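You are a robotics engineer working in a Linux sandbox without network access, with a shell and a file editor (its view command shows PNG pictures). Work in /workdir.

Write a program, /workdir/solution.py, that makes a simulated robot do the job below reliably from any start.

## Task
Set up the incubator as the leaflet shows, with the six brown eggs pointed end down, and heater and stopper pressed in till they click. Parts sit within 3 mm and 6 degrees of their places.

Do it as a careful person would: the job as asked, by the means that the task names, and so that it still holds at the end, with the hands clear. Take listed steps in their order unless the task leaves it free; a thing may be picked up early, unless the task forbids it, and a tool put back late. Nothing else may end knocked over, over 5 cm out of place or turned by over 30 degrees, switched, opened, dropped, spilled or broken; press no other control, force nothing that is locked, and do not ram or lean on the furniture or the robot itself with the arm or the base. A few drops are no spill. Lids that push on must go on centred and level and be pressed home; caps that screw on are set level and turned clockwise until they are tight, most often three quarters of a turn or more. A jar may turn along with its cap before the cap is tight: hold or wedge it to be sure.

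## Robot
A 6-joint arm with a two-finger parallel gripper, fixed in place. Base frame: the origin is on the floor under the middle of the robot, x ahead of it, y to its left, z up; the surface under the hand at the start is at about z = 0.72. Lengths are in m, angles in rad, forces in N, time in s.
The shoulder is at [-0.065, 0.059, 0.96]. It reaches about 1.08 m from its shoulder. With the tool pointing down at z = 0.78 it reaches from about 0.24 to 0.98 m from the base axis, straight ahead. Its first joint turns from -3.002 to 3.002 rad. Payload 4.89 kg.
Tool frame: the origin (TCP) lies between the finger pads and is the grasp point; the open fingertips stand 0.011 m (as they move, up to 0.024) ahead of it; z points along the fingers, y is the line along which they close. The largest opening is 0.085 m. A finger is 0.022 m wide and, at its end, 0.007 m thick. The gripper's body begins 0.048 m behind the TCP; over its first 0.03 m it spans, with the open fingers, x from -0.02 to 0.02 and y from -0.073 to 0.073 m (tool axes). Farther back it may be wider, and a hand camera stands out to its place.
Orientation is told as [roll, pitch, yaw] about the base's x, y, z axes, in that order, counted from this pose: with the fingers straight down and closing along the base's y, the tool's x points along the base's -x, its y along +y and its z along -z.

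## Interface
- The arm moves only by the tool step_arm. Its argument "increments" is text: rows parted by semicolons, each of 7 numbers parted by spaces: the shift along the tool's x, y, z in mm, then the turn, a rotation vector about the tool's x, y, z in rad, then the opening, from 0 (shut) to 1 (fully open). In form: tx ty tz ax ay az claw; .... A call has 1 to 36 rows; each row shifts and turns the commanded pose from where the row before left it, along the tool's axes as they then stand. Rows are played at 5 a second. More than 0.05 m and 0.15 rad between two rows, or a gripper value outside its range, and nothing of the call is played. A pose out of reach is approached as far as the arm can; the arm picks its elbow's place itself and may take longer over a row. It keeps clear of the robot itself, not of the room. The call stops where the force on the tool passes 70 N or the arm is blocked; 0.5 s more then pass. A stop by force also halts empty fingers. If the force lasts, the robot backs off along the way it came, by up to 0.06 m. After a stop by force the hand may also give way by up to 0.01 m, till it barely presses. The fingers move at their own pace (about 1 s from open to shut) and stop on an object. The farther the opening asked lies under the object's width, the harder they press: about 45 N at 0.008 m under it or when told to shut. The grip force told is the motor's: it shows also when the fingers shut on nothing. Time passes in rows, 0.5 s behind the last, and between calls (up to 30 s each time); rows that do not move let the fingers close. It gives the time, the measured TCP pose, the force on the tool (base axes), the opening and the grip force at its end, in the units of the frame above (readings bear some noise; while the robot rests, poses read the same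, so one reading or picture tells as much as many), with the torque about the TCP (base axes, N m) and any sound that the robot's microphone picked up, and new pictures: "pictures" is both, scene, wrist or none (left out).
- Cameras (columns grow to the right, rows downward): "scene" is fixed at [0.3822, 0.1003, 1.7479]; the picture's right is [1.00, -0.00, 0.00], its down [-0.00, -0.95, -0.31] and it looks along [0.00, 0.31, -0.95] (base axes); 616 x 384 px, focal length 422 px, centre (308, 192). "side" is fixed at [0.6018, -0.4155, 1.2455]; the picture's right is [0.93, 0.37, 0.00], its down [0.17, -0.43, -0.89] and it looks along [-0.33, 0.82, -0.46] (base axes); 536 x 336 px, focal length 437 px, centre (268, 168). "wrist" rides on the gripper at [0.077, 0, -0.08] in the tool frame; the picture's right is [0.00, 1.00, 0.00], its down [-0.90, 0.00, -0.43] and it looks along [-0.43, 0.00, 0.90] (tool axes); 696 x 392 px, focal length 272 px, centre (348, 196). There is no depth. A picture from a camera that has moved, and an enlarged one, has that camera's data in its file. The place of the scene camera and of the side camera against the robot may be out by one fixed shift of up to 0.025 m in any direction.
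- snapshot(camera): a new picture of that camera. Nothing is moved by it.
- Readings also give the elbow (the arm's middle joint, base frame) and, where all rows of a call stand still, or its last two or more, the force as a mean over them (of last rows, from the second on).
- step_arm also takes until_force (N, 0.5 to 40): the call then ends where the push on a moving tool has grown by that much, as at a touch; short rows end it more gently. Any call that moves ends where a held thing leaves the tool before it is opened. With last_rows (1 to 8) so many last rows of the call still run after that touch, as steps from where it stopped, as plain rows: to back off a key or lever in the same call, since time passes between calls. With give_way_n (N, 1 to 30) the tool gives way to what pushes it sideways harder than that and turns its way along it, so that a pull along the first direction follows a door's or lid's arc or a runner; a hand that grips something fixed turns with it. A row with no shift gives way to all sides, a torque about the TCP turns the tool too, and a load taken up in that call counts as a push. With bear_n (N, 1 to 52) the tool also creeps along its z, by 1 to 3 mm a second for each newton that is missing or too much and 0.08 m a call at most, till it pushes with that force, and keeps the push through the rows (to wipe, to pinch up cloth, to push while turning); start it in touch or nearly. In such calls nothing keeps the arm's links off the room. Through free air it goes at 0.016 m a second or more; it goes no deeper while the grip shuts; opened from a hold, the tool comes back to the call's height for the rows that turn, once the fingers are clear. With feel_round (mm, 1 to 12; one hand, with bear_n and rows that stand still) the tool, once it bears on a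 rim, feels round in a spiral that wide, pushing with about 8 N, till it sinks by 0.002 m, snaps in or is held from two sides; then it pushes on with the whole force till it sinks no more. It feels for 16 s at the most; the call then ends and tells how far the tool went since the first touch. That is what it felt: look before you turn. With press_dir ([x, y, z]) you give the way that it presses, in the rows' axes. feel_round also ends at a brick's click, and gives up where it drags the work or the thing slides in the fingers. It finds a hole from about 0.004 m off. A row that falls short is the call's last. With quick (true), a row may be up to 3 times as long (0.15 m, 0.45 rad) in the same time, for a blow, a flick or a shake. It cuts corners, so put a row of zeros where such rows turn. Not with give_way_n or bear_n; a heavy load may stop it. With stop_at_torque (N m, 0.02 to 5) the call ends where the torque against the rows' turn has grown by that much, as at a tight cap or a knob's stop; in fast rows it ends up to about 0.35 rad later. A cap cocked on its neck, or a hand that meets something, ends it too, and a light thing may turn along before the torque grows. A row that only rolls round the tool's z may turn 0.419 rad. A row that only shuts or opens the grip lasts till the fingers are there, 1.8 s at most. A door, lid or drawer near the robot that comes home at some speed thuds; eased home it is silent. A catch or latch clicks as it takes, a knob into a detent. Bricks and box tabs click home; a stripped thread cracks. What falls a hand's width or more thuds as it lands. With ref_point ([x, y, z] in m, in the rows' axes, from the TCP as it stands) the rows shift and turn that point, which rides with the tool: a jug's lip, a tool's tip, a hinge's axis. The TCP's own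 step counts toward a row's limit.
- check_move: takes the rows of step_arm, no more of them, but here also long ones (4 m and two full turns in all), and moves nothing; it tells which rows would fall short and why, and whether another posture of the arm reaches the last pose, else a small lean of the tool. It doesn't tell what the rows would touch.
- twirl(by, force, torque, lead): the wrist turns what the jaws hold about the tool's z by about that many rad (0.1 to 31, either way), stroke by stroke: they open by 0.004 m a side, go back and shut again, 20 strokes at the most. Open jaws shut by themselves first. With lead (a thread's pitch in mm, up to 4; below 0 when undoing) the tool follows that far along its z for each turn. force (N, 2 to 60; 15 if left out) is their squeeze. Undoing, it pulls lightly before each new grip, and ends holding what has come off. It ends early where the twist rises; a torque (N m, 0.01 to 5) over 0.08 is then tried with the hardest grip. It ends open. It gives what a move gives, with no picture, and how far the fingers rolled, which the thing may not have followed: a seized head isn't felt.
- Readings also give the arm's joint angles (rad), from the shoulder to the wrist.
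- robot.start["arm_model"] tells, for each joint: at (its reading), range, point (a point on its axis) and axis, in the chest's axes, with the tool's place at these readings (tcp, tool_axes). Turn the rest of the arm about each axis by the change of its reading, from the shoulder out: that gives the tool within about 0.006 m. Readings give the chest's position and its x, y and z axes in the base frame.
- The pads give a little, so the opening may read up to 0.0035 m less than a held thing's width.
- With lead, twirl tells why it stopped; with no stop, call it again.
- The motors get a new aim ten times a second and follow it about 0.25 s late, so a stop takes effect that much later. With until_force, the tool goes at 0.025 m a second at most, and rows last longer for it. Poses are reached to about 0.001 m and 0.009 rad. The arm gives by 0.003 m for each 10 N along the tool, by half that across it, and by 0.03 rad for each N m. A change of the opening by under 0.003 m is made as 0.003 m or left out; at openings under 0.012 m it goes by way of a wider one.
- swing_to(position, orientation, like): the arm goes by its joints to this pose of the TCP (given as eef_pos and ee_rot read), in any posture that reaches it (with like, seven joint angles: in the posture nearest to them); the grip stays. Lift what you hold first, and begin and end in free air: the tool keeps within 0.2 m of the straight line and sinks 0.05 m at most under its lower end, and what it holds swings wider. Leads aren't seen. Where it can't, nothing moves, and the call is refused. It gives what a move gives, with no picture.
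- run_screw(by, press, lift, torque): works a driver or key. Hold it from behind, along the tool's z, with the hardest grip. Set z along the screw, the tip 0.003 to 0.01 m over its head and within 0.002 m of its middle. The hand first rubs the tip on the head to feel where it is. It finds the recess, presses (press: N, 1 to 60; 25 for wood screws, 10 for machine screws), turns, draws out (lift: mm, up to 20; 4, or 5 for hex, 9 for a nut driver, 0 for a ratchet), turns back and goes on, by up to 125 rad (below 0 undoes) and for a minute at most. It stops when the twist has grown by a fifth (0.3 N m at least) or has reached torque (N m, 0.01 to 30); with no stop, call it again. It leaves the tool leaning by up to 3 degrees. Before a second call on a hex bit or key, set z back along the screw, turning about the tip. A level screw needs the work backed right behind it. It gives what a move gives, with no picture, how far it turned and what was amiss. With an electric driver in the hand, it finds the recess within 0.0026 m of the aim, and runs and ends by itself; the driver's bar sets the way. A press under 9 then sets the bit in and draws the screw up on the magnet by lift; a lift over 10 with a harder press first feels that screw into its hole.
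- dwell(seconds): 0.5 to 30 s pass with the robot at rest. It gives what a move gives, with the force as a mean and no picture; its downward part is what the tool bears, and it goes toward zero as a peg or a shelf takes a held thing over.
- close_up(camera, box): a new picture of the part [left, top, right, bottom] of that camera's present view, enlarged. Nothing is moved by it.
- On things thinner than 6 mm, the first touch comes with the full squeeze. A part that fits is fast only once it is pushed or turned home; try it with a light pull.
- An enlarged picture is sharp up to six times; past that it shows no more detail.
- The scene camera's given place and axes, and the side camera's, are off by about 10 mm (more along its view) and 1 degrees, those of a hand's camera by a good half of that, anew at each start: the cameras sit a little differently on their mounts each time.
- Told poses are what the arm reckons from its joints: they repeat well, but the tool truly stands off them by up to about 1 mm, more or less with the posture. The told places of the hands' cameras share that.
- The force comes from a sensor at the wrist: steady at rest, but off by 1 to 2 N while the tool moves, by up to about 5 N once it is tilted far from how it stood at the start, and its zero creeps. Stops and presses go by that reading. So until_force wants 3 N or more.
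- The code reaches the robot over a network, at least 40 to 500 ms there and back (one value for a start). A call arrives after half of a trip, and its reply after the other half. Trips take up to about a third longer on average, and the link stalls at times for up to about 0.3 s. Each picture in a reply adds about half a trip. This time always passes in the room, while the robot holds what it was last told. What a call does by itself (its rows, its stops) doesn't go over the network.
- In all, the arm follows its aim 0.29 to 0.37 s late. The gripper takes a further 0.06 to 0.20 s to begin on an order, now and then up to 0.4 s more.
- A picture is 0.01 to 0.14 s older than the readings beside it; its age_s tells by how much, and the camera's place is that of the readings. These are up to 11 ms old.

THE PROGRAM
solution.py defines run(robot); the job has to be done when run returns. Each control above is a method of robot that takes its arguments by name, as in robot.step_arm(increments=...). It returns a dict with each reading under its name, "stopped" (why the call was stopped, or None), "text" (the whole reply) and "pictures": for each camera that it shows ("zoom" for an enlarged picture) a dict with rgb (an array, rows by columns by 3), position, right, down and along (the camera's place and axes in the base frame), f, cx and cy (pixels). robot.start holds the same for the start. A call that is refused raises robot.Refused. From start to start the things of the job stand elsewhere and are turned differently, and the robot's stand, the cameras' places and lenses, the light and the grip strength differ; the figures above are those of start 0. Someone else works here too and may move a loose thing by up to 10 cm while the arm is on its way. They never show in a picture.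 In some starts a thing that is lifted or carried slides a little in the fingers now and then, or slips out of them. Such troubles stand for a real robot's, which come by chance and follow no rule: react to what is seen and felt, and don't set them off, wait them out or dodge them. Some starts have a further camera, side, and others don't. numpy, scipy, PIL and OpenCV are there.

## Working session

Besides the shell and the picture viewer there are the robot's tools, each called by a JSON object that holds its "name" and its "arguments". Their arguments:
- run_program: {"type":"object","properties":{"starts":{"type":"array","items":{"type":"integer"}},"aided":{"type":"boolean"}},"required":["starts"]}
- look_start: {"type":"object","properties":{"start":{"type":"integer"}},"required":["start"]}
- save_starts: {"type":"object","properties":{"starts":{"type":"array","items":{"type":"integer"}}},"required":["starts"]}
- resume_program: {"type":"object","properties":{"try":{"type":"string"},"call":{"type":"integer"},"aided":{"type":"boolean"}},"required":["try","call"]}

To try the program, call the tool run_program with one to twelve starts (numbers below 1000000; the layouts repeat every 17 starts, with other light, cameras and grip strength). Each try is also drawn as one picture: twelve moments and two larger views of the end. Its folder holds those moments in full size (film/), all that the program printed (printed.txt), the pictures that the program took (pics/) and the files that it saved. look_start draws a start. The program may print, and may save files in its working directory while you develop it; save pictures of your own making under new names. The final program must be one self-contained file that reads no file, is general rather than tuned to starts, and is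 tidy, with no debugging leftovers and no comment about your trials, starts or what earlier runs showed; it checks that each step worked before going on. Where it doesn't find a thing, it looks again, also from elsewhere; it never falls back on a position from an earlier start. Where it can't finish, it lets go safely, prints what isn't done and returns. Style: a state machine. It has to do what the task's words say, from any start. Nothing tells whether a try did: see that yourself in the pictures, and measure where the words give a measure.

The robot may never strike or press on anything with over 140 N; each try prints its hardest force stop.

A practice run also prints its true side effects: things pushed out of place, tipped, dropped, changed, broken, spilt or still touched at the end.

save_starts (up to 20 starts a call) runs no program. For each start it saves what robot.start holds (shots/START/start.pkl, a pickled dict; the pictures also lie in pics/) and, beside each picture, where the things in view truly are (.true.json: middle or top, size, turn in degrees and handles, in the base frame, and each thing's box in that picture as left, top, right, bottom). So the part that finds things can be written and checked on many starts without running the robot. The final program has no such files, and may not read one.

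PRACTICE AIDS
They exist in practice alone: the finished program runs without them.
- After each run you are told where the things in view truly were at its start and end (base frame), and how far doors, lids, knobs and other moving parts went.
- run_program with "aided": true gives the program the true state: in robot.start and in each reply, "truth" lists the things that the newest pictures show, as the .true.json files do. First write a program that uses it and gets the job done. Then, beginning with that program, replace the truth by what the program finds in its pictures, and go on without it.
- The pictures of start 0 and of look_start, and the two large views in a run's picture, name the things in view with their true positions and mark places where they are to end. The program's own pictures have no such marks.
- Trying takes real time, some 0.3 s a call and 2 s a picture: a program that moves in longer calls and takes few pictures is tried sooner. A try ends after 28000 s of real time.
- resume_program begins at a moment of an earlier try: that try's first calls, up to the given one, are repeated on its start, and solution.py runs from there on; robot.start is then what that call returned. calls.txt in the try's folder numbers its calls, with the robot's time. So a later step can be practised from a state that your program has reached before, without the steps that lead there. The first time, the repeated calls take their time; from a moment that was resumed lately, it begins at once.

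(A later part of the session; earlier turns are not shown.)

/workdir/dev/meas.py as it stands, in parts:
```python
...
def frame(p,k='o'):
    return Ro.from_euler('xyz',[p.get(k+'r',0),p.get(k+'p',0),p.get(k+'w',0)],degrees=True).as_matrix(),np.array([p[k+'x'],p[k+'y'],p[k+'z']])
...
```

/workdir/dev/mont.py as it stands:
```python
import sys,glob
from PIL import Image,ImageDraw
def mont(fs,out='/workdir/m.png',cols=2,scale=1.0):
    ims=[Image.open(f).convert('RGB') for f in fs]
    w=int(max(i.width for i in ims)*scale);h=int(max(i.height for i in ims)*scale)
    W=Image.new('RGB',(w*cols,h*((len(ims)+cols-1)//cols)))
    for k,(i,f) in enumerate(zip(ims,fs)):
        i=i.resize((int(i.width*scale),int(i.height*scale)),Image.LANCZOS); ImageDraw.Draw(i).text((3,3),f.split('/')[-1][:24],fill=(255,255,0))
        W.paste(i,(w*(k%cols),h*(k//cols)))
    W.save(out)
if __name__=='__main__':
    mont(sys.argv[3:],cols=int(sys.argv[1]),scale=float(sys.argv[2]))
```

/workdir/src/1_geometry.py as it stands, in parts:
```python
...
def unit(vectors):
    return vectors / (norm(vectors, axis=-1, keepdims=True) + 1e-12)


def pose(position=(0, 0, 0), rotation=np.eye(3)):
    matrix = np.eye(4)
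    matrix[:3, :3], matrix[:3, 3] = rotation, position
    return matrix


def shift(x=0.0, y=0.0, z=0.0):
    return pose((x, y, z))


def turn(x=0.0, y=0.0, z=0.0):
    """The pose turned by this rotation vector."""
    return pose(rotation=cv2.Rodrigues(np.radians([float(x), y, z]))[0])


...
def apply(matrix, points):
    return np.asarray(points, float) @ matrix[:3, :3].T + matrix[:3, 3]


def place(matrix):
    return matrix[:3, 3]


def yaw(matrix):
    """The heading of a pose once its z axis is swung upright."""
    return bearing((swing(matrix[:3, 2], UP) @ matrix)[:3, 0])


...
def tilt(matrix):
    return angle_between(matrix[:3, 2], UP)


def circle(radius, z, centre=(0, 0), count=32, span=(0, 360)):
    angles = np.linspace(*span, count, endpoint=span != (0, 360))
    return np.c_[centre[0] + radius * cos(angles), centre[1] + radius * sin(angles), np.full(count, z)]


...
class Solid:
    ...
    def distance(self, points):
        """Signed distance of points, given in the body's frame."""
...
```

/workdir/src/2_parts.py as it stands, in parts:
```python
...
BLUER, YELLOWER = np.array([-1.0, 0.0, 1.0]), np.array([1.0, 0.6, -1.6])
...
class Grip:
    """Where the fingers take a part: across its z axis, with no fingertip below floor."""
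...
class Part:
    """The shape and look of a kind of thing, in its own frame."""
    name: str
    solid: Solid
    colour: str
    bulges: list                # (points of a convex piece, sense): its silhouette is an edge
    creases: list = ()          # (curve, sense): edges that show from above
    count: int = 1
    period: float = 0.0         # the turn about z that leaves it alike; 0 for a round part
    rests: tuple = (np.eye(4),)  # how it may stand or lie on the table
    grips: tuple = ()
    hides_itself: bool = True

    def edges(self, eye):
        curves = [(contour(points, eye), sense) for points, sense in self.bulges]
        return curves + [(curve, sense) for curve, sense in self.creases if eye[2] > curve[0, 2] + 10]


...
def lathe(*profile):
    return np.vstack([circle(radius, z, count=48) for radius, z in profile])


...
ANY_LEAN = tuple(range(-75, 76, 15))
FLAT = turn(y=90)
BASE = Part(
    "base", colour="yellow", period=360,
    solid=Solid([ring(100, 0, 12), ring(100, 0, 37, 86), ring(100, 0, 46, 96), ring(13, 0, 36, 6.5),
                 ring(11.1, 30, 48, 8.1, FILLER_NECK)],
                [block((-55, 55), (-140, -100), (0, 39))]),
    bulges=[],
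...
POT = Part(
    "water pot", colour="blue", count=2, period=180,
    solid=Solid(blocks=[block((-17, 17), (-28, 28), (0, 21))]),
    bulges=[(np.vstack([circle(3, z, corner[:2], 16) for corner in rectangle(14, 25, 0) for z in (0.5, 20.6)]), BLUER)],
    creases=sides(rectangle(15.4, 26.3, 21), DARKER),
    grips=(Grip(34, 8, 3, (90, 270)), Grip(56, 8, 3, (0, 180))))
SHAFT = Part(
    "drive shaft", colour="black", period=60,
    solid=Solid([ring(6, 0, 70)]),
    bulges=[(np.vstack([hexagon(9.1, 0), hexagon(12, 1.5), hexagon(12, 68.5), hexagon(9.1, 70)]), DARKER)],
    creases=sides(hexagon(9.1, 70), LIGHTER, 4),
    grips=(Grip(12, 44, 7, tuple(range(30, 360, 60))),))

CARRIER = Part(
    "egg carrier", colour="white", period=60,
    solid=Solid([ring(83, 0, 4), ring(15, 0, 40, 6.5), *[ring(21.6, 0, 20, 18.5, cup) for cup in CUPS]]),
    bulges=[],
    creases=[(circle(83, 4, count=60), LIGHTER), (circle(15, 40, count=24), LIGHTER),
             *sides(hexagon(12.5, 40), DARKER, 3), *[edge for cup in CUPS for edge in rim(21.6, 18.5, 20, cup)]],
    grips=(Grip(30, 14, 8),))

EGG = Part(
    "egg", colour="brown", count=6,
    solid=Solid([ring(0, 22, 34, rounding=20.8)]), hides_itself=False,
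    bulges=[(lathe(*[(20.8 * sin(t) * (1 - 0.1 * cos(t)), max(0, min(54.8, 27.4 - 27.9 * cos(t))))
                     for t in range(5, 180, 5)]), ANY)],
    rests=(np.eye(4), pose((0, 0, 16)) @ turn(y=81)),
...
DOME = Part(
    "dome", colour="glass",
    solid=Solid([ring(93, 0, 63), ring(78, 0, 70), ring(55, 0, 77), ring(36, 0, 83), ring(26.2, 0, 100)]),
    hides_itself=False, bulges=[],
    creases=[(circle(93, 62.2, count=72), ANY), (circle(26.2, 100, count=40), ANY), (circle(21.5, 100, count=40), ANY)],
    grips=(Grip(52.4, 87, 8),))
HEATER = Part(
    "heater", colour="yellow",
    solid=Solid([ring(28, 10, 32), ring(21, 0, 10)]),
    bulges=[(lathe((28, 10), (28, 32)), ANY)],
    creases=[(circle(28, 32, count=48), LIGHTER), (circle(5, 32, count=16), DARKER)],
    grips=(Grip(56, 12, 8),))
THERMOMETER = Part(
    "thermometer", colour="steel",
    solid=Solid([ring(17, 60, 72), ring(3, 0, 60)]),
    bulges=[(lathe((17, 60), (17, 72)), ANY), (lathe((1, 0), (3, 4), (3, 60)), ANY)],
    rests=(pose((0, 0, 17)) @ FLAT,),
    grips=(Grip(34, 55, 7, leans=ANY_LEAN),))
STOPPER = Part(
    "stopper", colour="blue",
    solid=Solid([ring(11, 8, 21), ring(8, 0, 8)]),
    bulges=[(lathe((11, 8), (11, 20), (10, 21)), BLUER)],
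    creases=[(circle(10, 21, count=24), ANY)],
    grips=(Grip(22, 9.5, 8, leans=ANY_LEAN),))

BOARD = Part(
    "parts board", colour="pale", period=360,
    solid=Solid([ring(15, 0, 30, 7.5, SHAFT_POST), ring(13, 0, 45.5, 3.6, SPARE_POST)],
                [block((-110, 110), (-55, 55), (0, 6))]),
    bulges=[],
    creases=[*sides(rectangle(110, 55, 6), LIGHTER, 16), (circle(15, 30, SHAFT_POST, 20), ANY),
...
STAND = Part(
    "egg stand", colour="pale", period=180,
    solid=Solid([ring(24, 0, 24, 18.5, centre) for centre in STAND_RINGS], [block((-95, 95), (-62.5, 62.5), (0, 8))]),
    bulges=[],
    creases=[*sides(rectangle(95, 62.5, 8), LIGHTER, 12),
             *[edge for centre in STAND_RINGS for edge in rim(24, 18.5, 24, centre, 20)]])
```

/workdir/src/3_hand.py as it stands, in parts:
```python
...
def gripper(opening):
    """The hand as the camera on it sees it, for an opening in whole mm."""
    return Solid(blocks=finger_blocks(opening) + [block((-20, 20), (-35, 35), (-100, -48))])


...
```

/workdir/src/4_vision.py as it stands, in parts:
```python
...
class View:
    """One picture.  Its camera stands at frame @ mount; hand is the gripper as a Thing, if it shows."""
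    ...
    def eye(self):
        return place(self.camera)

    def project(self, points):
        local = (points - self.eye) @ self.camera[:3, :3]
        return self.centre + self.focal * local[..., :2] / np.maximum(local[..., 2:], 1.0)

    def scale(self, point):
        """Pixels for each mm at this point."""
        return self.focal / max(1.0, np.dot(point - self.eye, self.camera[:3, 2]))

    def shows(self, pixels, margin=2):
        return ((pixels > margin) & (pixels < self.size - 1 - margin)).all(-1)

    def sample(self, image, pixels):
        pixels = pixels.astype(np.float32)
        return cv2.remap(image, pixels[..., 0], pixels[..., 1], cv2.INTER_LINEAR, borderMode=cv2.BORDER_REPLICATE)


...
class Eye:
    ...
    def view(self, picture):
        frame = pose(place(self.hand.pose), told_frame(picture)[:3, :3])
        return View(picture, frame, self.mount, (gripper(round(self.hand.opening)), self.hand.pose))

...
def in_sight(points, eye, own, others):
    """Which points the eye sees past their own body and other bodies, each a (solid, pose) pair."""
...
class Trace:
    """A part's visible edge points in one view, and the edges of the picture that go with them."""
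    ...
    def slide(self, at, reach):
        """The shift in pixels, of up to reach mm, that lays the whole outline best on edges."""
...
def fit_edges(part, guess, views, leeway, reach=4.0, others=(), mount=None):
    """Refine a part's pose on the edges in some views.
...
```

```bash
cd /workdir && python3 dev/mont.py 3 0.85 runs/012_start14/pics/*zoom.png runs/012_start14/pics/0[12]*wrist.png runs/012_start14/pics/000_scene.png; python3 - <<'E'
import pickle
d=pickle.load(open('runs/011_start1/data.pkl','rb'))
for t in d['truth']: print(t)
E
```

```text
{'name': 'incubator base', 'centre': [0.556, 0.412, 0.744], 'size': [0.2, 0.24, 0.048], 'yaw': -45.0, 'tilt': 0, 'foot_top_z': [0.72, 0.768]}
{'name': 'blue water pot', 'centre': [0.43, 0.293, 0.73], 'size': [0.034, 0.056, 0.021], 'yaw': -177.0, 'tilt': 0, 'foot_top_z': [0.72, 0.741]}
{'name': 'blue water pot', 'centre': [0.496, 0.234, 0.73], 'size': [0.034, 0.056, 0.021], 'yaw': -46.0, 'tilt': 0, 'foot_top_z': [0.72, 0.741]}
{'name': 'stem thermometer', 'centre': [0.305, 0.543, 0.743], 'size': [0.034, 0.034, 0.072], 'yaw': -114.0, 'tilt': 90, 'foot_top_z': [0.726, 0.76]}
{'name': 'brown egg', 'centre': [0.512, 0.172, 0.747], 'size': [0.042, 0.041, 0.054], 'yaw': -41.0, 'tilt': 0, 'foot_top_z': [0.72, 0.775]}
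{'name': 'brown egg', 'centre': [0.626, 0.267, 0.755], 'size': [0.042, 0.041, 0.054], 'yaw': -45.0, 'tilt': 0, 'foot_top_z': [0.728, 0.782]}
{'name': 'clear dome', 'centre': [0.464, 0.654, 0.77], 'size': [0.186, 0.186, 0.1], 'yaw': 50.0, 'tilt': 0, 'foot_top_z': [0.72, 0.82]}
{'name': 'brown egg', 'centre': [0.672, 0.22, 0.755], 'size': [0.042, 0.041, 0.054], 'yaw': -45.0, 'tilt': 0, 'foot_top_z': [0.728, 0.782]}
{'name': 'brown egg', 'centre': [0.652, 0.049, 0.747], 'size': [0.042, 0.041, 0.054], 'yaw': -51.0, 'tilt': 0, 'foot_top_z': [0.72, 0.775]}
{'name': 'white egg carrier', 'centre': [0.802, 0.324, 0.74], 'size': [0.166, 0.166, 0.04], 'yaw': -51.0, 'tilt': 0, 'foot_top_z': [0.72, 0.76]}
{'name': 'brown egg', 'centre': [0.747, 0.14, 0.747], 'size': [0.042, 0.041, 0.054], 'yaw': 1.0, 'tilt': 2, 'foot_top_z': [0.719, 0.775]}
{'name': 'black drive shaft', 'centre': [0.426, 0.445, 0.761], 'size': [0.012, 0.014, 0.07], 'yaw': -45.0, 'tilt': 0, 'foot_top_z': [0.726, 0.796]}
{'name': 'brown egg', 'centre': [0.572, 0.12, 0.74], 'size': [0.042, 0.041, 0.054], 'yaw': -42.0, 'tilt': 81, 'foot_top_z': [0.716, 0.765]}
{'name': 'yellow heater', 'centre': [0.234, 0.48, 0.736], 'size': [0.056, 0.056, 0.032], 'yaw': 115.0, 'tilt': 0, 'foot_top_z': [0.72, 0.752]}
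{'name': 'blue filler stopper', 'centre': [0.338, 0.362, 0.73], 'size': [0.022, 0.022, 0.021], 'yaw': 60.0, 'tilt': 0, 'foot_top_z': [0.72, 0.741]}
{'name': 'wooden egg stand', 'centre': [0.649, 0.197, 0.732], 'size': [0.19, 0.125, 0.024], 'yaw': -45.0, 'tilt': 0, 'foot_top_z': [0.72, 0.744]}
{'name': 'incubator parts board', 'centre': [0.346, 0.485, 0.743], 'size': [0.22, 0.11, 0.046], 'yaw': -45.0, 'tilt': 0, 'foot_top_z': [0.72, 0.766]}
{'name': 'iron hoop', 'centre': [0.204, 0.68, 0.73], 'size': [0.153, 0.153, 0.02], 'yaw': -45.0, 'tilt': 0, 'foot_top_z': [0.72, 0.74]}
```

View /workdir/m.png

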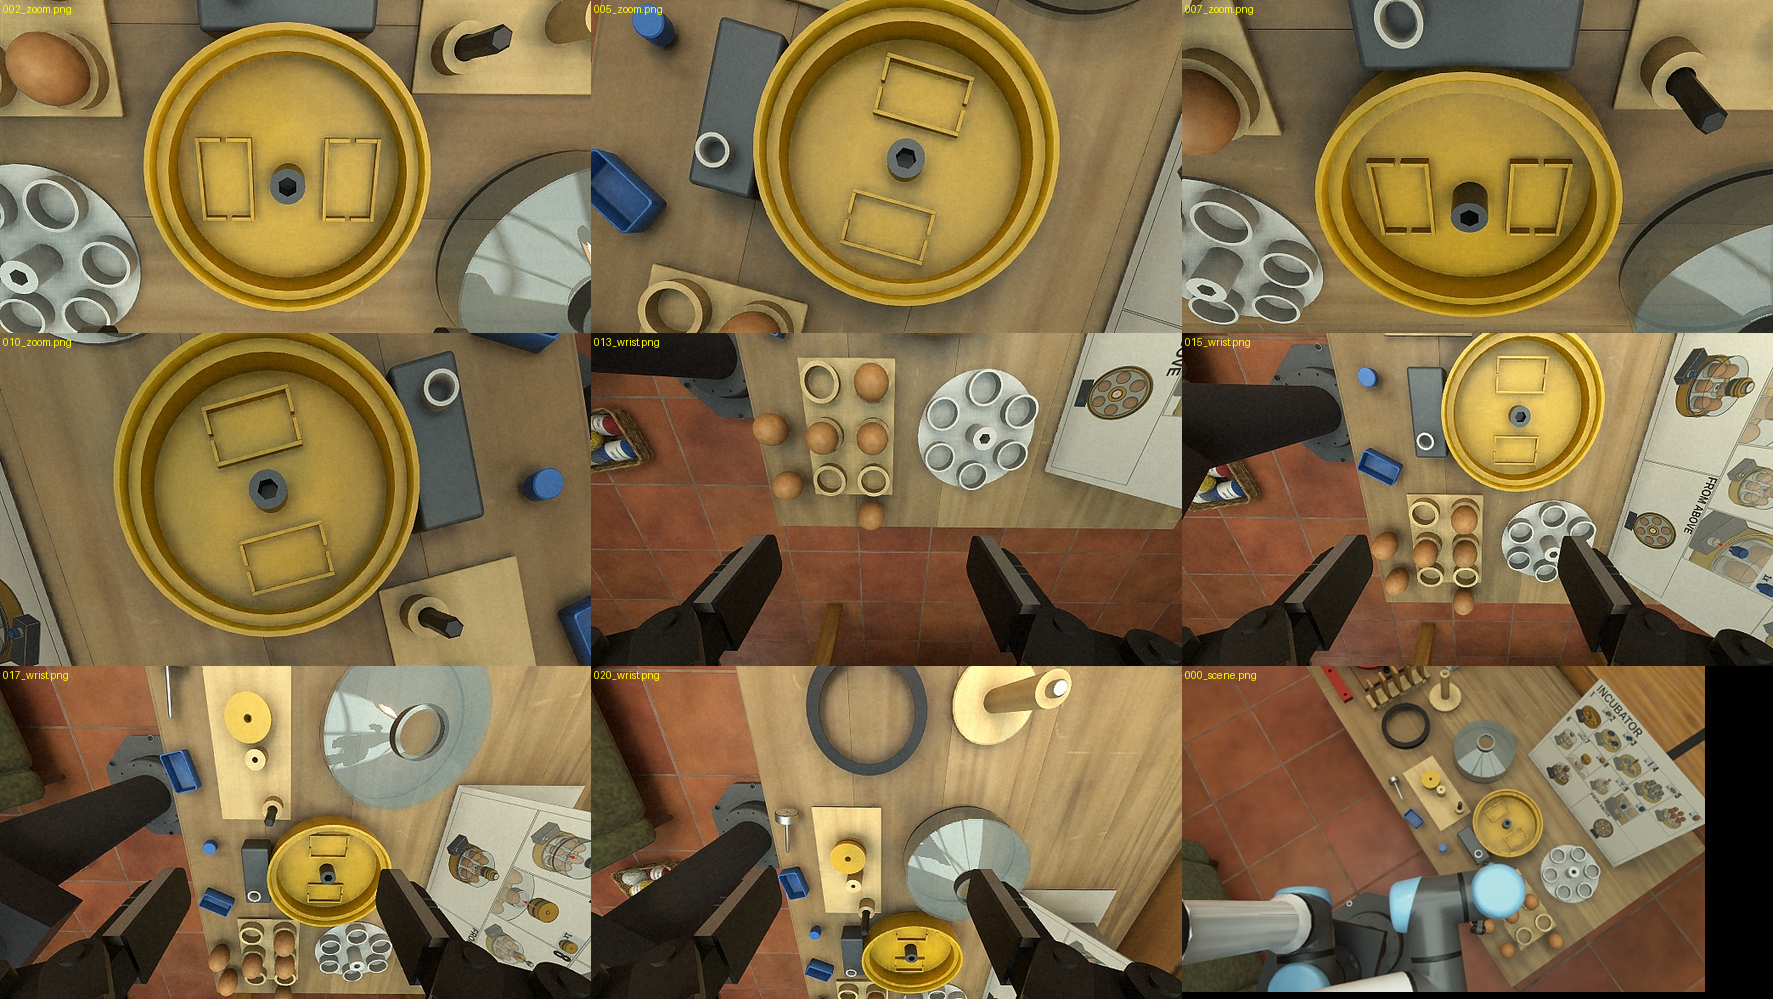

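```bash
cd /workdir && cat > dev/off.py <<'E'
# offline harness: python3 -c "exec(open('dev/off.py').read()); ..."
import glob, pickle, json, time, sys, types
exec(''.join(open(f).read() for f in sorted(glob.glob('/workdir/src/[0-9]*.py'))))
from PIL import Image
np.set_printoptions(precision=2,suppress=True,linewidth=200)
NAMES={'incubator base':BASE,'blue water pot':POT,'stem thermometer':THERMOMETER,'brown egg':EGG,'clear dome':DOME,'white egg carrier':CARRIER,'black drive shaft':SHAFT,'yellow heater':HEATER,'blue filler stopper':STOPPER,'wooden egg stand':STAND,'incubator parts board':BOARD}
def load(s):
    d=pickle.load(open(glob.glob(f'/workdir/runs/01[012]_start{s}/data.pkl')[0],'rb'))
    d['start']=pickle.load(open(f'/workdir/shots/{s}/start.pkl','rb'))
    b=[t for t in d['truth'] if t['name']=='incubator base'][0]
    d['B']=pose(np.array(b['centre'])*1000*[1,1,0]+[0,0,720])@turn(z=b['yaw'])@shift(y=20)
    return d
def views_of(d,tag,mount):
    return [View(l,l['frame'],mount,(gripper(round(l['opening'])),l['hand'])) for l in d['log'] if l['tag']==tag]
def draw(view,things,colour=(0,255,0),img=None,others=(),k=1):
    img=cv2.resize(view.rgb.astype(np.uint8),None,fx=k,fy=k,interpolation=cv2.INTER_CUBIC) if img is None else img
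    for part,at in things:
        t=Trace(part,at,view,others)
        for p in (view.project(apply(at,t.points))+.5)*k-.5: cv2.circle(img,(int(round(p[0]*16)),int(round(p[1]*16))),12,colour,-1,cv2.LINE_AA,4)
    return img
def sheet(ims,cols,out='/workdir/m.png',scale=1):
    h=max(i.shape[0] for i in ims);w=max(i.shape[1] for i in ims)
    W=np.zeros((h*((len(ims)+cols-1)//cols),w*cols,3),np.uint8)
    for k,i in enumerate(ims):
        if i.ndim==2: i=np.dstack([i]*3)
        W[h*(k//cols):h*(k//cols)+i.shape[0],w*(k%cols):w*(k%cols)+i.shape[1]]=np.clip(i,0,255)
    if scale!=1: W=cv2.resize(W,None,fx=scale,fy=scale,interpolation=cv2.INTER_AREA)
    Image.fromarray(W).save(out)
E
cat > t.py <<'E'
exec(open('dev/off.py').read())
d=load(14); vs=views_of(d,'cal',d['mount0'])
for v in vs:
    t=Trace(BASE,d['B'],v,()); print(t.slide(d['B'],12)/t.scale,t.slide(d['B'],25)/t.scale,t.scale)
sheet([draw(v,[(BASE,d['B'])]) for v in vs],2)
E
python3 t.py
```

```text
[-3.91 -7.81] [-3.81 -7.62] 1.536289237974111
[-5.   -8.13] [-5.   -8.75] 1.5993959892702465
[-4.39 -6.27] [-5.01 -6.27] 1.6758782750385175
[-5.02 -9.42] [ -5.02 -10.04] 1.593158010015744
```

View /workdir/m.png

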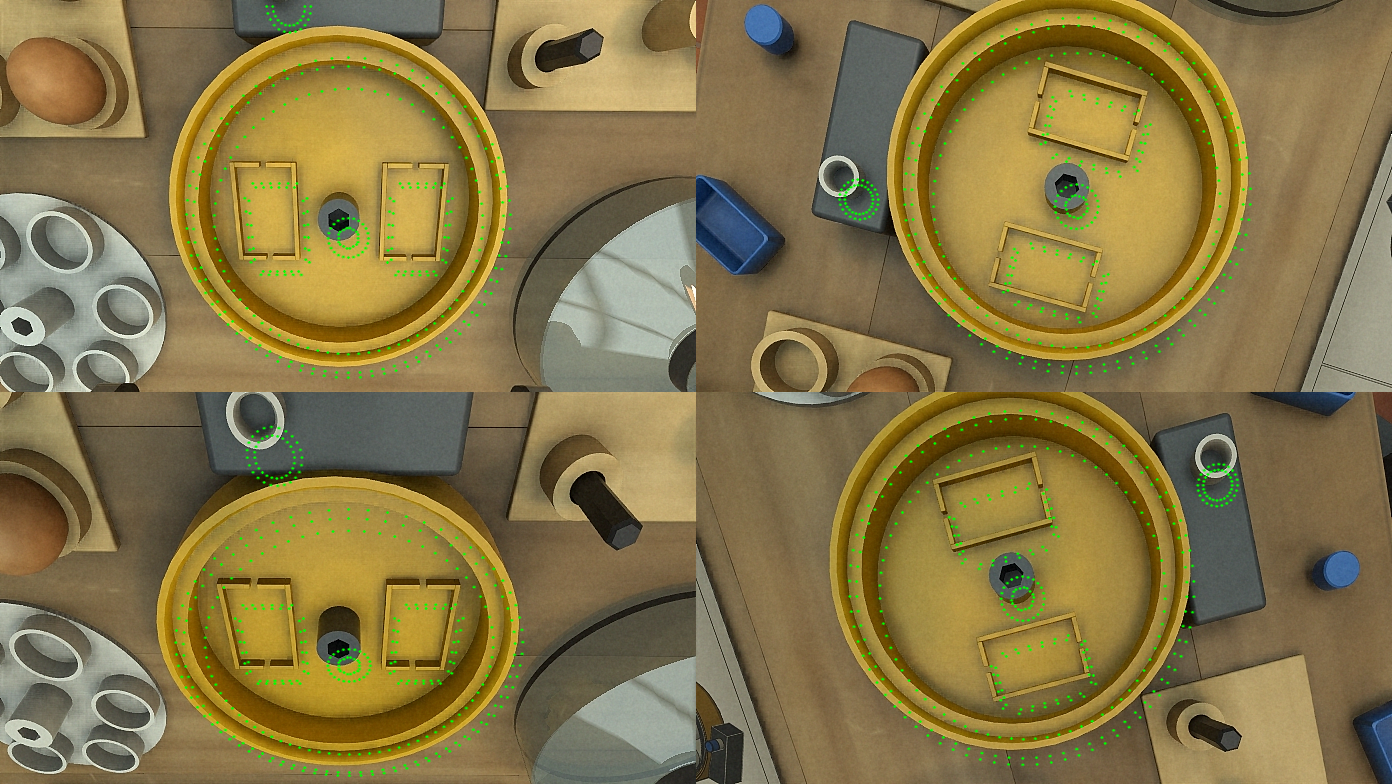

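```bash
cd /workdir && cat > t.py <<'E'
exec(open('dev/off.py').read())
RIM=Part('rim',BASE.solid,'yellow',[(lathe((100,0),(100,46)),YELLOWER)],hides_itself=False)
cal={}
for s in range(17):
    d=load(s); vs=views_of(d,'cal',d['mount0'])
    g=pose((6,-7,3))@d['B']
    t0=time.time()
    f=fit_edges(RIM,g,vs,(20,8,.2,.01),reach=25,mount=d['mount0']); s0=f.support
    f=fit_edges(BASE,f.at,vs,(20,8,.2,10),reach=3,mount=f.mount); s1=f.support
    f=fit_edges(BASE,f.at,vs,(20,8,.2,10),reach=2,mount=f.mount)
    print(s,round(s0,2),round(s1,2),round(f.support,2),place(f.at)-place(d['B']),round(yaw(f.at),2),place(inv(d['mount0'])@f.mount),round(time.time()-t0,1))
    cal[s]=(f.at,f.mount)
pickle.dump(cal,open('dev/cal.pkl','wb'))
E
python3 t.py
```

```text
0 0.89 0.95 0.95 [-0.08 -0.38  0.21] -44.94 [ 1.55  0.85 -4.55] 0.1
1 0.92 0.95 0.95 [ 0.06  0.55 -0.41] -45.05 [ 0.8  -1.75  8.21] 0.1
2 0.91 0.97 0.97 [-0.67  0.33 -0.33] -44.9 [8.33 7.5  1.04] 0.1
3 0.72 0.94 0.94 [ 0.25 -0.64 -0.09] -44.95 [-1.4  -3.25 -8.48] 0.1
4 0.91 0.96 0.96 [-0.79  0.38 -0.47] -44.98 [-6.1   0.08  7.1 ] 0.1
5 0.34 0.55 0.98 [ 0.27  0.18 -0.17] -44.97 [-0.53  0.16  9.99] 0.1
6 0.5 0.97 0.97 [ 0.53 -1.06  0.25] -44.8 [-1.79 -0.76  7.27] 0.1
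7 0.91 0.98 0.98 [ 0.48 -0.34  0.34] -44.93 [ 6.34 -0.67  4.81] 0.1
8 0.91 0.97 0.97 [ 0.41 -0.38 -0.69] -45.27 [ 3.79 -1.4  -0.44] 0.1
9 0.92 0.97 0.97 [-0.44 -0.73 -0.61] -45.05 [-4.77  3.42  7.23] 0.1
10 0.93 0.99 0.99 [-0.26 -0.72 -0.25] -44.8 [4.54 1.67 4.84] 0.1
11 0.91 0.96 0.96 [-0.19 -0.03  0.34] -45.05 [-4.55  4.77 -8.92] 0.1
12 0.91 0.97 0.97 [ 0.62 -0.45 -0.2 ] -44.92 [-2.36 -0.23  3.84] 0.1
13 0.91 0.9 0.9 [ 0.78  1.25 -0.41] -44.97 [-3.87  1.39 -7.55] 0.1
14 0.45 0.53 0.69 [ 0.08 -0.52  5.89] -45.15 [3.53 3.67 3.26] 0.1
15 0.93 0.96 0.96 [-0.01 -0.54 -0.41] -44.84 [-9.44  6.23  0.76] 0.1
16 0.43 0.44 0.54 [-0.2  -0.42  2.68] -47.54 [-1.2  -1.44  3.97] 0.1
```

```bash
cd /workdir && cat >> dev/off.py <<'E'
def cal_of(d):
    if d['start'] is load14['start'] if False else False: pass
    return d['base'],d['mount']
def true_things(d):
    out=[]
    for t in d['truth']:
        if t['name'] not in NAMES: continue
        p=NAMES[t['name']]; c=1000*np.array(t['centre']); h=1000*t['size'][2]
        if p is BASE: at=d['B']
        elif t['tilt']<20: at=pose(c-[0,0,h/2])@turn(z=t['yaw'])
        else: at=None
        out.append((p,c,at,t))
    return out
E
cat > t.py <<'E'
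exec(open('dev/off.py').read())
# repair 14's calibration
d=load(14); vs=views_of(d,'cal',d['mount0']); m=d['mount0']@shift(7,9,-10)
for v in vs: v.camera=v.frame@m
f=fit_edges(BASE,d['B'],vs,(20,8,.2,10),reach=6,mount=m); f=fit_edges(BASE,f.at,vs,(20,8,.2,10),reach=2,mount=f.mount)
print(f.support,place(f.at)-place(d['B']),place(inv(d['mount0'])@f.mount))
if f.support>.9:
    p=glob.glob('runs/012_start14/data.pkl')[0]; dd=pickle.load(open(p,'rb')); dd['mount']=f.mount; dd['base']=f.at; pickle.dump(dd,open(p,'wb'))
def chroma(rgb):
    L=np.log(rgb+4); return np.dstack([L[...,0]-L[...,1],L[...,2]-L[...,1],L[...,1]])
S={}
for s in range(17):
    d=load(s); vs=views_of(d,'survey',d['mount']); T=true_things(d)
    bodies=[(p.solid,at) for p,c,at,t in T if at is not None]
    g=np.stack(np.meshgrid(np.arange(-450,330,6),np.arange(-210,130,6),[0]),-1).reshape(-1,3); w=apply(d['B'],g)
    fl=apply(d['B'],np.stack(np.meshgrid(np.arange(-450,330,12),np.arange(-330,-280,6),[0]),-1).reshape(-1,3))
    acc={}
    for v in vs:
        C=chroma(v.smooth)
        def take(name,pts,oth):
            px=v.project(pts); k=v.shows(px)&(px[:,1]<250)
            if k.any():
                k[k]=in_sight(pts[k],v.eye,[],oth)
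                if k.any(): acc.setdefault(name,[]).append(v.sample(C,px[k][None])[0])
        take('all',w,[]); take('wood',w,bodies); take('floor',fl,[])
        for p,c,at,t in T:
            if at is None: continue
            pts=np.random.uniform(p.solid.corners.min(0),p.solid.corners.max(0),(3000,3)); pts=pts[p.solid.distance(pts)<(-3 if p in(EGG,HEATER,POT,STOPPER,SHAFT,DOME) else -1)][:300]
            if p is SHAFT: pts=pts[pts[:,2]>30]
            take(p.name,apply(at,pts),[b for b in bodies if b[1] is not at and p is not SHAFT])
    acc={k:np.vstack(a) for k,a in acc.items()}; ref=np.median(acc['all'],0)
    print(s,'all',ref,'wood',np.median(acc['wood'],0)-ref,'egg',np.median(acc['egg'],0)-ref,'floor',np.median(acc['floor'],0)-ref)
    for k,a in acc.items(): S.setdefault(k,[]).append(a-ref)
for k,a in S.items():
    a=np.vstack(a); print(f'{k:12s}',*[np.percentile(a[:,i],[5,25,50,75,95]) for i in range(3)])
pickle.dump(S,open('dev/colours.pkl','wb'))
E
python3 t.py
```

```text
0.23770491803278687 [0.8  0.78 1.21] [ 1.97  8.14 -8.56]
0 all [ 0.17 -0.38  4.92] wood [ 0.01  0.01 -0.1 ] egg [ 0.17 -0.19 -0.05] floor [ 0.29  0.02 -0.53]
1 all [ 0.15 -0.39  4.96] wood [ 0.01  0.01 -0.09] egg [ 0.17 -0.2  -0.05] floor [ 0.3   0.02 -0.54]
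2 all [ 0.12 -0.37  5.07] wood [ 0.02  0.   -0.08] egg [ 0.17 -0.2  -0.07] floor [ 0.29  0.03 -0.52]
3 all [ 0.15 -0.4   4.97] wood [ 0.01  0.01 -0.08] egg [ 0.17 -0.19 -0.02] floor [ 0.29  0.02 -0.53]
4 all [ 0.18 -0.41  5.04] wood [ 0.02  0.   -0.11] egg [ 0.18 -0.21 -0.14] floor [ 0.3   0.   -0.58]
5 all [ 0.2  -0.38  4.92] wood [ 0.01  0.01 -0.07] egg [ 0.17 -0.19 -0.06] floor [ 0.3   0.03 -0.55]
6 all [ 0.13 -0.38  5.17] wood [ 0.01  0.01 -0.08] egg [ 0.18 -0.21 -0.02] floor [ 0.31  0.01 -0.45]
7 all [ 0.15 -0.36  4.91] wood [ 0.01  0.01 -0.08] egg [ 0.18 -0.2  -0.1 ] floor [ 0.3  -0.   -0.58]
8 all [ 0.14 -0.41  4.88] wood [ 0.02  0.01 -0.1 ] egg [ 0.18 -0.2  -0.06] floor [ 0.3   0.06 -0.55]
9 all [ 0.18 -0.44  4.89] wood [ 0.01  0.01 -0.12] egg [ 0.18 -0.21 -0.07] floor [ 0.31  0.02 -0.49]
10 all [ 0.13 -0.35  5.14] wood [ 0.02  0.01 -0.08] egg [ 0.18 -0.21 -0.15] floor [ 0.29  0.03 -0.59]
11 all [ 0.15 -0.37  5.02] wood [ 0.01  0.   -0.08] egg [ 0.18 -0.22 -0.08] floor [ 0.29 -0.01 -0.49]
12 all [ 0.15 -0.39  5.06] wood [ 0.02 -0.   -0.08] egg [ 0.17 -0.2  -0.07] floor [ 0.28 -0.01 -0.53]
13 all [ 0.15 -0.41  4.99] wood [ 0.01  0.01 -0.1 ] egg [ 0.17 -0.19 -0.06] floor [ 0.3   0.01 -0.57]
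14 all [ 0.14 -0.35  5.  ] wood [ 0.01  0.01 -0.07] egg [ 0.13 -0.13 -0.3 ] floor [ 0.16  0.04 -0.6 ]
15 all [ 0.22 -0.45  4.89] wood [ 0.01  0.01 -0.09] egg [ 0.17 -0.19 -0.  ] floor [ 0.24  0.08 -0.53]
16 all [ 0.15 -0.38  4.86] wood [ 0.01  0.01 -0.09] egg [ 0.18 -0.19 -0.07] floor [ 0.28  0.03 -0.55]
all          [-0.2  -0.05  0.    0.03  0.11] [-0.61 -0.05  0.    0.08  0.3 ] [-0.5  -0.15  0.    0.18  0.36]
wood         [-0.05 -0.    0.01  0.02  0.04] [-0.04 -0.01  0.01  0.03  0.12] [-0.49 -0.19 -0.09 -0.    0.13]
floor        [-0.19 -0.07  0.29  0.34  0.38] [-0.11 -0.04  0.02  0.23  0.32] [-1.48 -0.7  -0.54 -0.42 -0.32]
base         [-0.22 -0.03  0.03  0.05  0.2 ] [-1.45 -0.62 -0.42 -0.13  0.33] [-0.49 -0.24  0.04  0.2   0.31]
egg          [0.11 0.15 0.17 0.21 0.27] [-0.32 -0.24 -0.2  -0.15 -0.07] [-0.58 -0.24 -0.08  0.02  0.13]
egg carrier  [-0.19 -0.17 -0.16 -0.14 -0.11] [0.17 0.24 0.27 0.28 0.32] [-0.35 -0.01  0.22  0.35  0.5 ]
stopper      [-0.62 -0.57 -0.54 -0.5   0.03] [-0.02  0.67  0.69  0.71  0.74] [-0.44 -0.11 -0.03  0.01  0.06]
egg stand    [-0.06 -0.03 -0.02  0.    0.09] [-0.25 -0.07 -0.04 -0.01  0.02] [-0.48 -0.11  0.06  0.19  0.34]
water pot    [-0.83 -0.59 -0.51 -0.45 -0.33] [0.58 0.67 0.71 0.76 0.88] [-1.06 -0.59 -0.4  -0.3  -0.18]
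parts board  [-0.09 -0.04 -0.03 -0.01  0.11] [-0.27 -0.04 -0.02  0.    0.04] [-0.27  0.18  0.3   0.36  0.42]
dome         [-0.22 -0.2  -0.19 -0.17 -0.01] [0.05 0.23 0.25 0.28 0.3 ] [-0.4  -0.01  0.06  0.18  0.38]
drive shaft  [-0.19 -0.09 -0.    0.02  0.06] [-0.11 -0.07 -0.01  0.2   0.32] [-1.1  -1.03 -0.98 -0.76 -0.4 ]
heater       [-0.06  0.    0.04  0.06  0.15] [-1.   -0.74 -0.53 -0.42 -0.22] [-0.36  0.24  0.3   0.34  0.37]
```

```bash
cd /workdir && cat > t.py <<'E'
exec(open('dev/off.py').read())
ims=[]
for s in range(17):
    d=load(s); vs=views_of(d,'survey',d['mount']); T=true_things(d)
    c=[c for p,c,at,t in T if p is THERMOMETER][0]
    v=min(vs,key=lambda v:norm(v.project(c)-[348,130]))
    x,y=v.project(c).astype(int); im=np.pad(v.rgb,((50,50),(50,50),(0,0)))[y:y+100,x:x+100]
    ims.append(cv2.resize(im,None,fx=3,fy=3,interpolation=cv2.INTER_CUBIC))
sheet(ims,6)
E
python3 t.py
```

```text
(no output)
```

View /workdir/m.png

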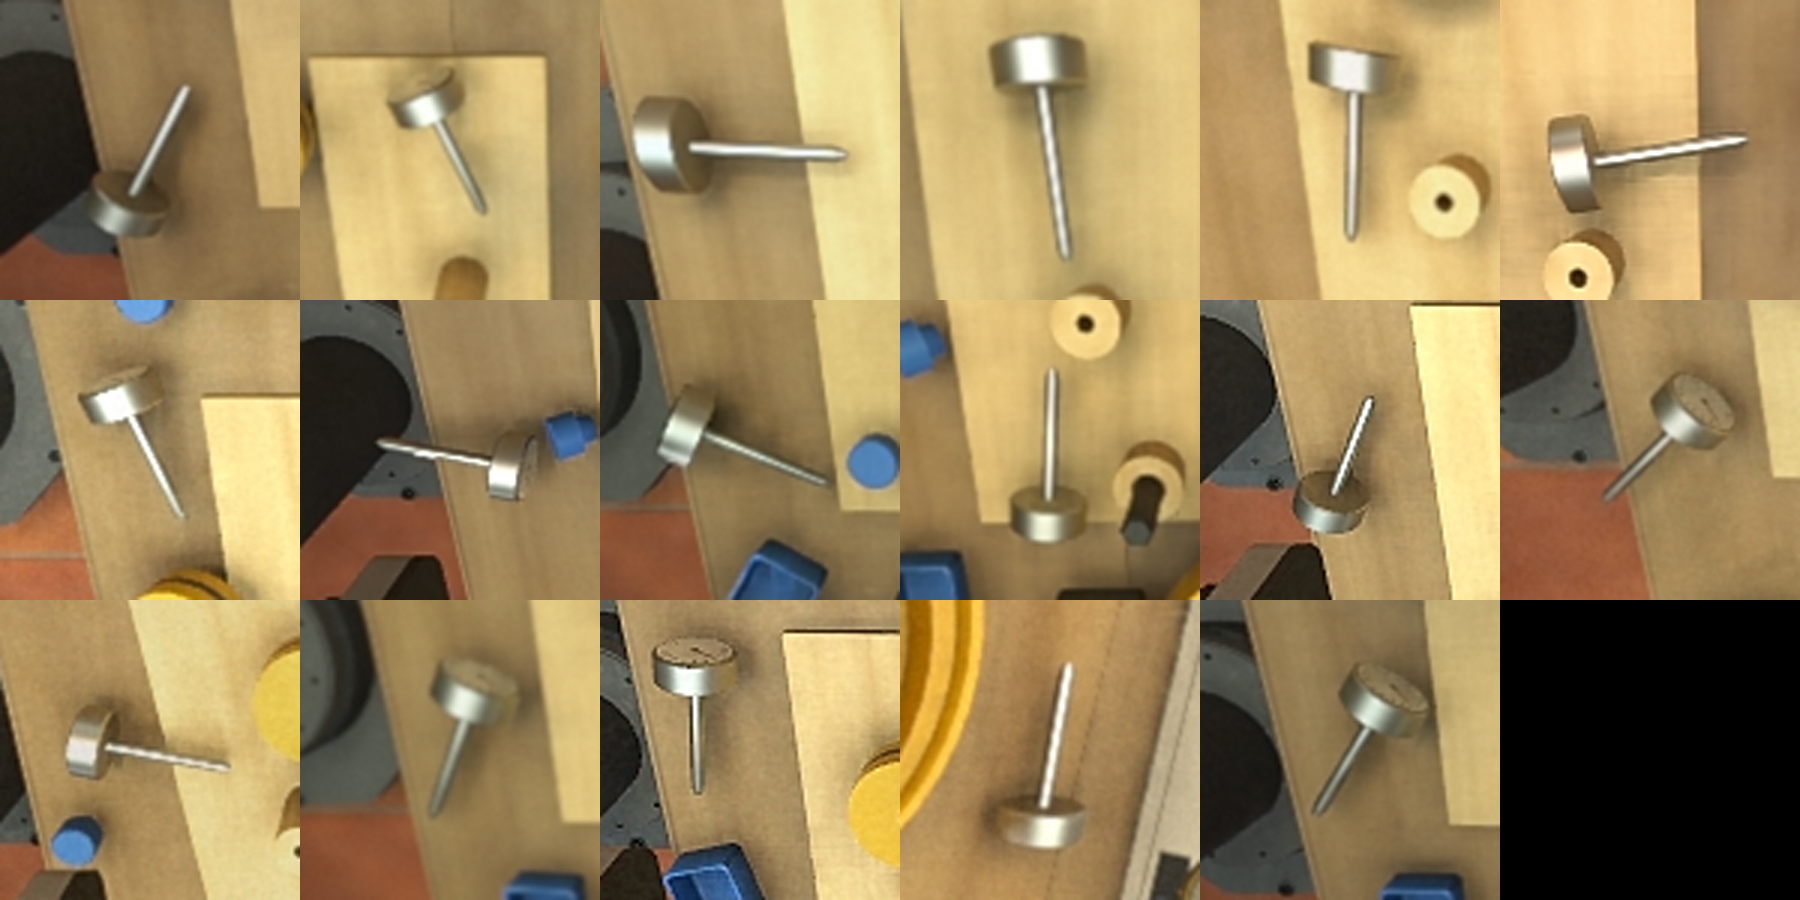

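```bash
cd /workdir && cat > src/5_search.py <<'E'


# -------------------------------------------------------------- finding parts by colour

def ramp(value, zero, one):
    return np.clip((value - zero) / (one - zero), 0, 1)


def shades(view):
    """Redness, blueness and brightness of each pixel, on a log scale."""
    red, green, blue = np.moveaxis(np.log(view.smooth + 4), 2, 0)
    return np.dstack([red - green, blue - green, green])


def tint(view, colour, wood):
    """How much each pixel is of a colour, from 0 to 1, judged against the bench's wood."""
    red, blue, light = np.moveaxis(shades(view) - np.float32(wood), 2, 0)
    yellow = ramp(-blue - 1.5 * red, 0.16, 0.28) * ramp(-blue, 0.2, 0.3)
    bluish = ramp(blue - red, 0.7, 0.95)
    grey = ramp(blue - red, 0.1, 0.28) * (1 - bluish)
    if colour == "pale":
        wooden = np.float32(np.hypot(red, blue / 1.5) < 0.09)
        usual = cv2.GaussianBlur(light * wooden, (0, 0), 25) / (cv2.GaussianBlur(wooden, (0, 0), 25) + 1e-6)
        return NEUTRAL + wooden * np.clip(2.5 * (light - usual), -0.6, 0.6)
    return {"yellow": yellow, "blue": bluish, "grey": grey,
            "brown": ramp(red, 0.06, 0.11) * ramp(-blue, 0.05, 0.11) * ramp(red, 0.38, 0.3) * (1 - yellow),
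            "white": grey * ramp(light, -0.55, -0.25),
            "black": ramp(light, -0.45, -0.75) * (1 - bluish) * (1 - yellow)}[colour]


def silhouette(size, outlines):
    """The union of the convex hulls of some sets of pixels."""
    mask = np.zeros(size[::-1], np.uint8)
    for pixels in outlines:
        cv2.fillConvexPoly(mask, cv2.convexHull(np.rint(8 * np.clip(pixels, -3000, 3000)).astype(np.int32)), 1, shift=3)
    return mask


def grown(mask, pixels):
    size = 2 * int(round(pixels)) + 1
    return cv2.dilate(mask, cv2.getStructuringElement(cv2.MORPH_ELLIPSE, (size, size)))


def cover(view, bodies):
    """Which pixels of a view these bodies take up."""
    hulls = [apply(at, hull) for solid, at in bodies for hull in solid.hulls]
    ahead = [hull[(hull - view.eye) @ view.camera[:3, 2] > 5] for hull in hulls]
    return silhouette(view.size, [view.project(hull) for hull in ahead if len(hull)])


NEUTRAL = 0.25


class Chart:
    """Views laid onto level planes over a patch of the bench, to find parts by their footprints."""
    PITCH = 1.5

    def __init__(self, views, frame, xs, ys, wood):
        self.views, self.frame, self.wood = views, frame, wood
        self.grid = np.stack(np.meshgrid(np.arange(*xs, self.PITCH), np.arange(*ys, self.PITCH), [0]), -1)[:, :, 0]
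        self.free = [1 - grown(cover(view, [view.hand] if view.hand else []), 4) for view in views]
        self.tints = {}

    def claim(self, thing):
        """Leave out of further searches what this thing covers."""
        for view, free in zip(self.views, self.free):
            free &= 1 - grown(cover(view, [thing.body]), 2.5 * view.scale(thing.middle))

    def layer(self, colour, level):
        if colour not in self.tints:
            self.tints[colour] = [tint(view, colour, self.wood) for view in self.views]
        points = apply(self.frame @ shift(z=level), self.grid)
        total, weights = 1e-3 * NEUTRAL, 1e-3
        for view, free, image in zip(self.views, self.free, self.tints[colour]):
            pixels = view.project(points)
            weight = view.shows(pixels) * view.sample(free, pixels) * unit(view.eye - points)[..., 2] ** 12
            total, weights = total + weight * view.sample(image, pixels), weights + weight
        return np.float32(total / weights)

    def stencil(self, part, rest):
        """Weights that add up a footprint's inner border and take off its surroundings."""
        hulls = [apply(rest, hull)[:, :2] / self.PITCH for hull in part.solid.hulls]
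        border = np.clip(part.solid.radius / 5, 5, 14) / self.PITCH
        half = int(np.abs(np.vstack(hulls)).max() + border + 2)
        mask = silhouette((2 * half + 1,) * 2, [hull + half for hull in hulls])
        inside, around = mask & grown(1 - mask, part.border / self.PITCH), grown(mask, border) - mask
        return np.float32(inside / inside.sum() - around / around.sum())

    def find(self, part):
        """The best score and pose for each way that the part may rest, the best first."""
        finds = []
        for rest in part.rests:
            layer = self.layer(part.colour, part.level or apply(rest, part.solid.middle)[2])
            period = 360 if tilt(rest) > 20 and part.period < 180 else part.period * (part.period > 90)
            tries = []
            for heading in np.arange(0, period or 1, np.clip(350 / part.solid.radius, 3, 15)):
                turned = turn(z=heading) @ rest
                scores = cv2.filter2D(layer - NEUTRAL, -1, self.stencil(part, turned), borderType=cv2.BORDER_CONSTANT)
                _, score, _, (column, row) = cv2.minMaxLoc(scores)
                tries.append((score, self.frame @ pose(self.grid[row, column]) @ turned))
            finds.append(max(tries, key=lambda find: find[0]))
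        return sorted(finds, key=lambda find: -find[0])
E
python3 - <<'E'
import re
s=open('/workdir/src/2_parts.py').read()
s=s.replace("""    hides_itself: bool = True
""","""    hides_itself: bool = True
    level: float = 0.0          # the height at which its colour shows best, if not its middle
    border: float = 30.0        # how much of its footprint, from the outline in, tells it apart
""")
s=s.replace('"dome", colour="glass"','"dome", colour="grey"').replace('colour="steel"','colour="white"')
s=s.replace('''    grips=(Grip(12, 44, 7, tuple(range(30, 360, 60))),))''','''    rests=(shift(z=6),), level=56,
    grips=(Grip(12, 44, 7, tuple(range(30, 360, 60))),))''')
s=s.replace('''    grips=(Grip(30, 14, 8),))''','''    level=8, grips=(Grip(30, 14, 8),))''')
s=s.replace('''    grips=(Grip(22, 9.5, 8, leans=ANY_LEAN),))''','''    rests=(np.eye(4), pose((0, 0, 11)) @ FLAT),
    grips=(Grip(22, 9.5, 8, leans=ANY_LEAN),))''')
s=s.replace('"parts board", colour="pale", period=360,','"parts board", colour="pale", period=180, level=6, border=10,').replace('"egg stand", colour="pale", period=180,','"egg stand", colour="pale", period=180, level=8, border=6,')
open('/workdir/src/2_parts.py','w').write(s)
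E
cat > t.py <<'E'
exec(open('dev/off.py').read())
ims=[]
for s in (2,15):
    d=load(s); vs=views_of(d,'survey',d['mount']); B=d['base']
    w=apply(B,np.stack(np.meshgrid(np.arange(-450,330,6),np.arange(-210,130,6),[0]),-1).reshape(-1,3))
    wood=np.median(np.vstack([v.sample(shades(v),v.project(w)[v.shows(v.project(w))][None])[0] for v in vs]),0); print(wood)
    c=Chart(vs,B,(-560,420),(-290,260),wood)
    for col,l in [('yellow',20),('blue',12),('brown',28),('grey',5),('white',17),('black',56),('pale',7)]:
        t0=time.time(); ims.append(255*c.layer(col,l)[::-1]); print(time.time()-t0)
    ims.append(np.zeros((2,2)))
sheet(ims,4,scale=.75)
E
python3 t.py
```

```text
[ 0.12 -0.37  5.03]
0.12400364875793457
0.11563730239868164
0.11764001846313477
0.10301899909973145
0.09798073768615723
0.09653067588806152
0.17359709739685059
[ 0.23 -0.46  4.84]
0.08736443519592285
0.09035921096801758
0.09329676628112793
0.09606146812438965
0.10435295104980469
0.11951184272766113
0.19513344764709473
```

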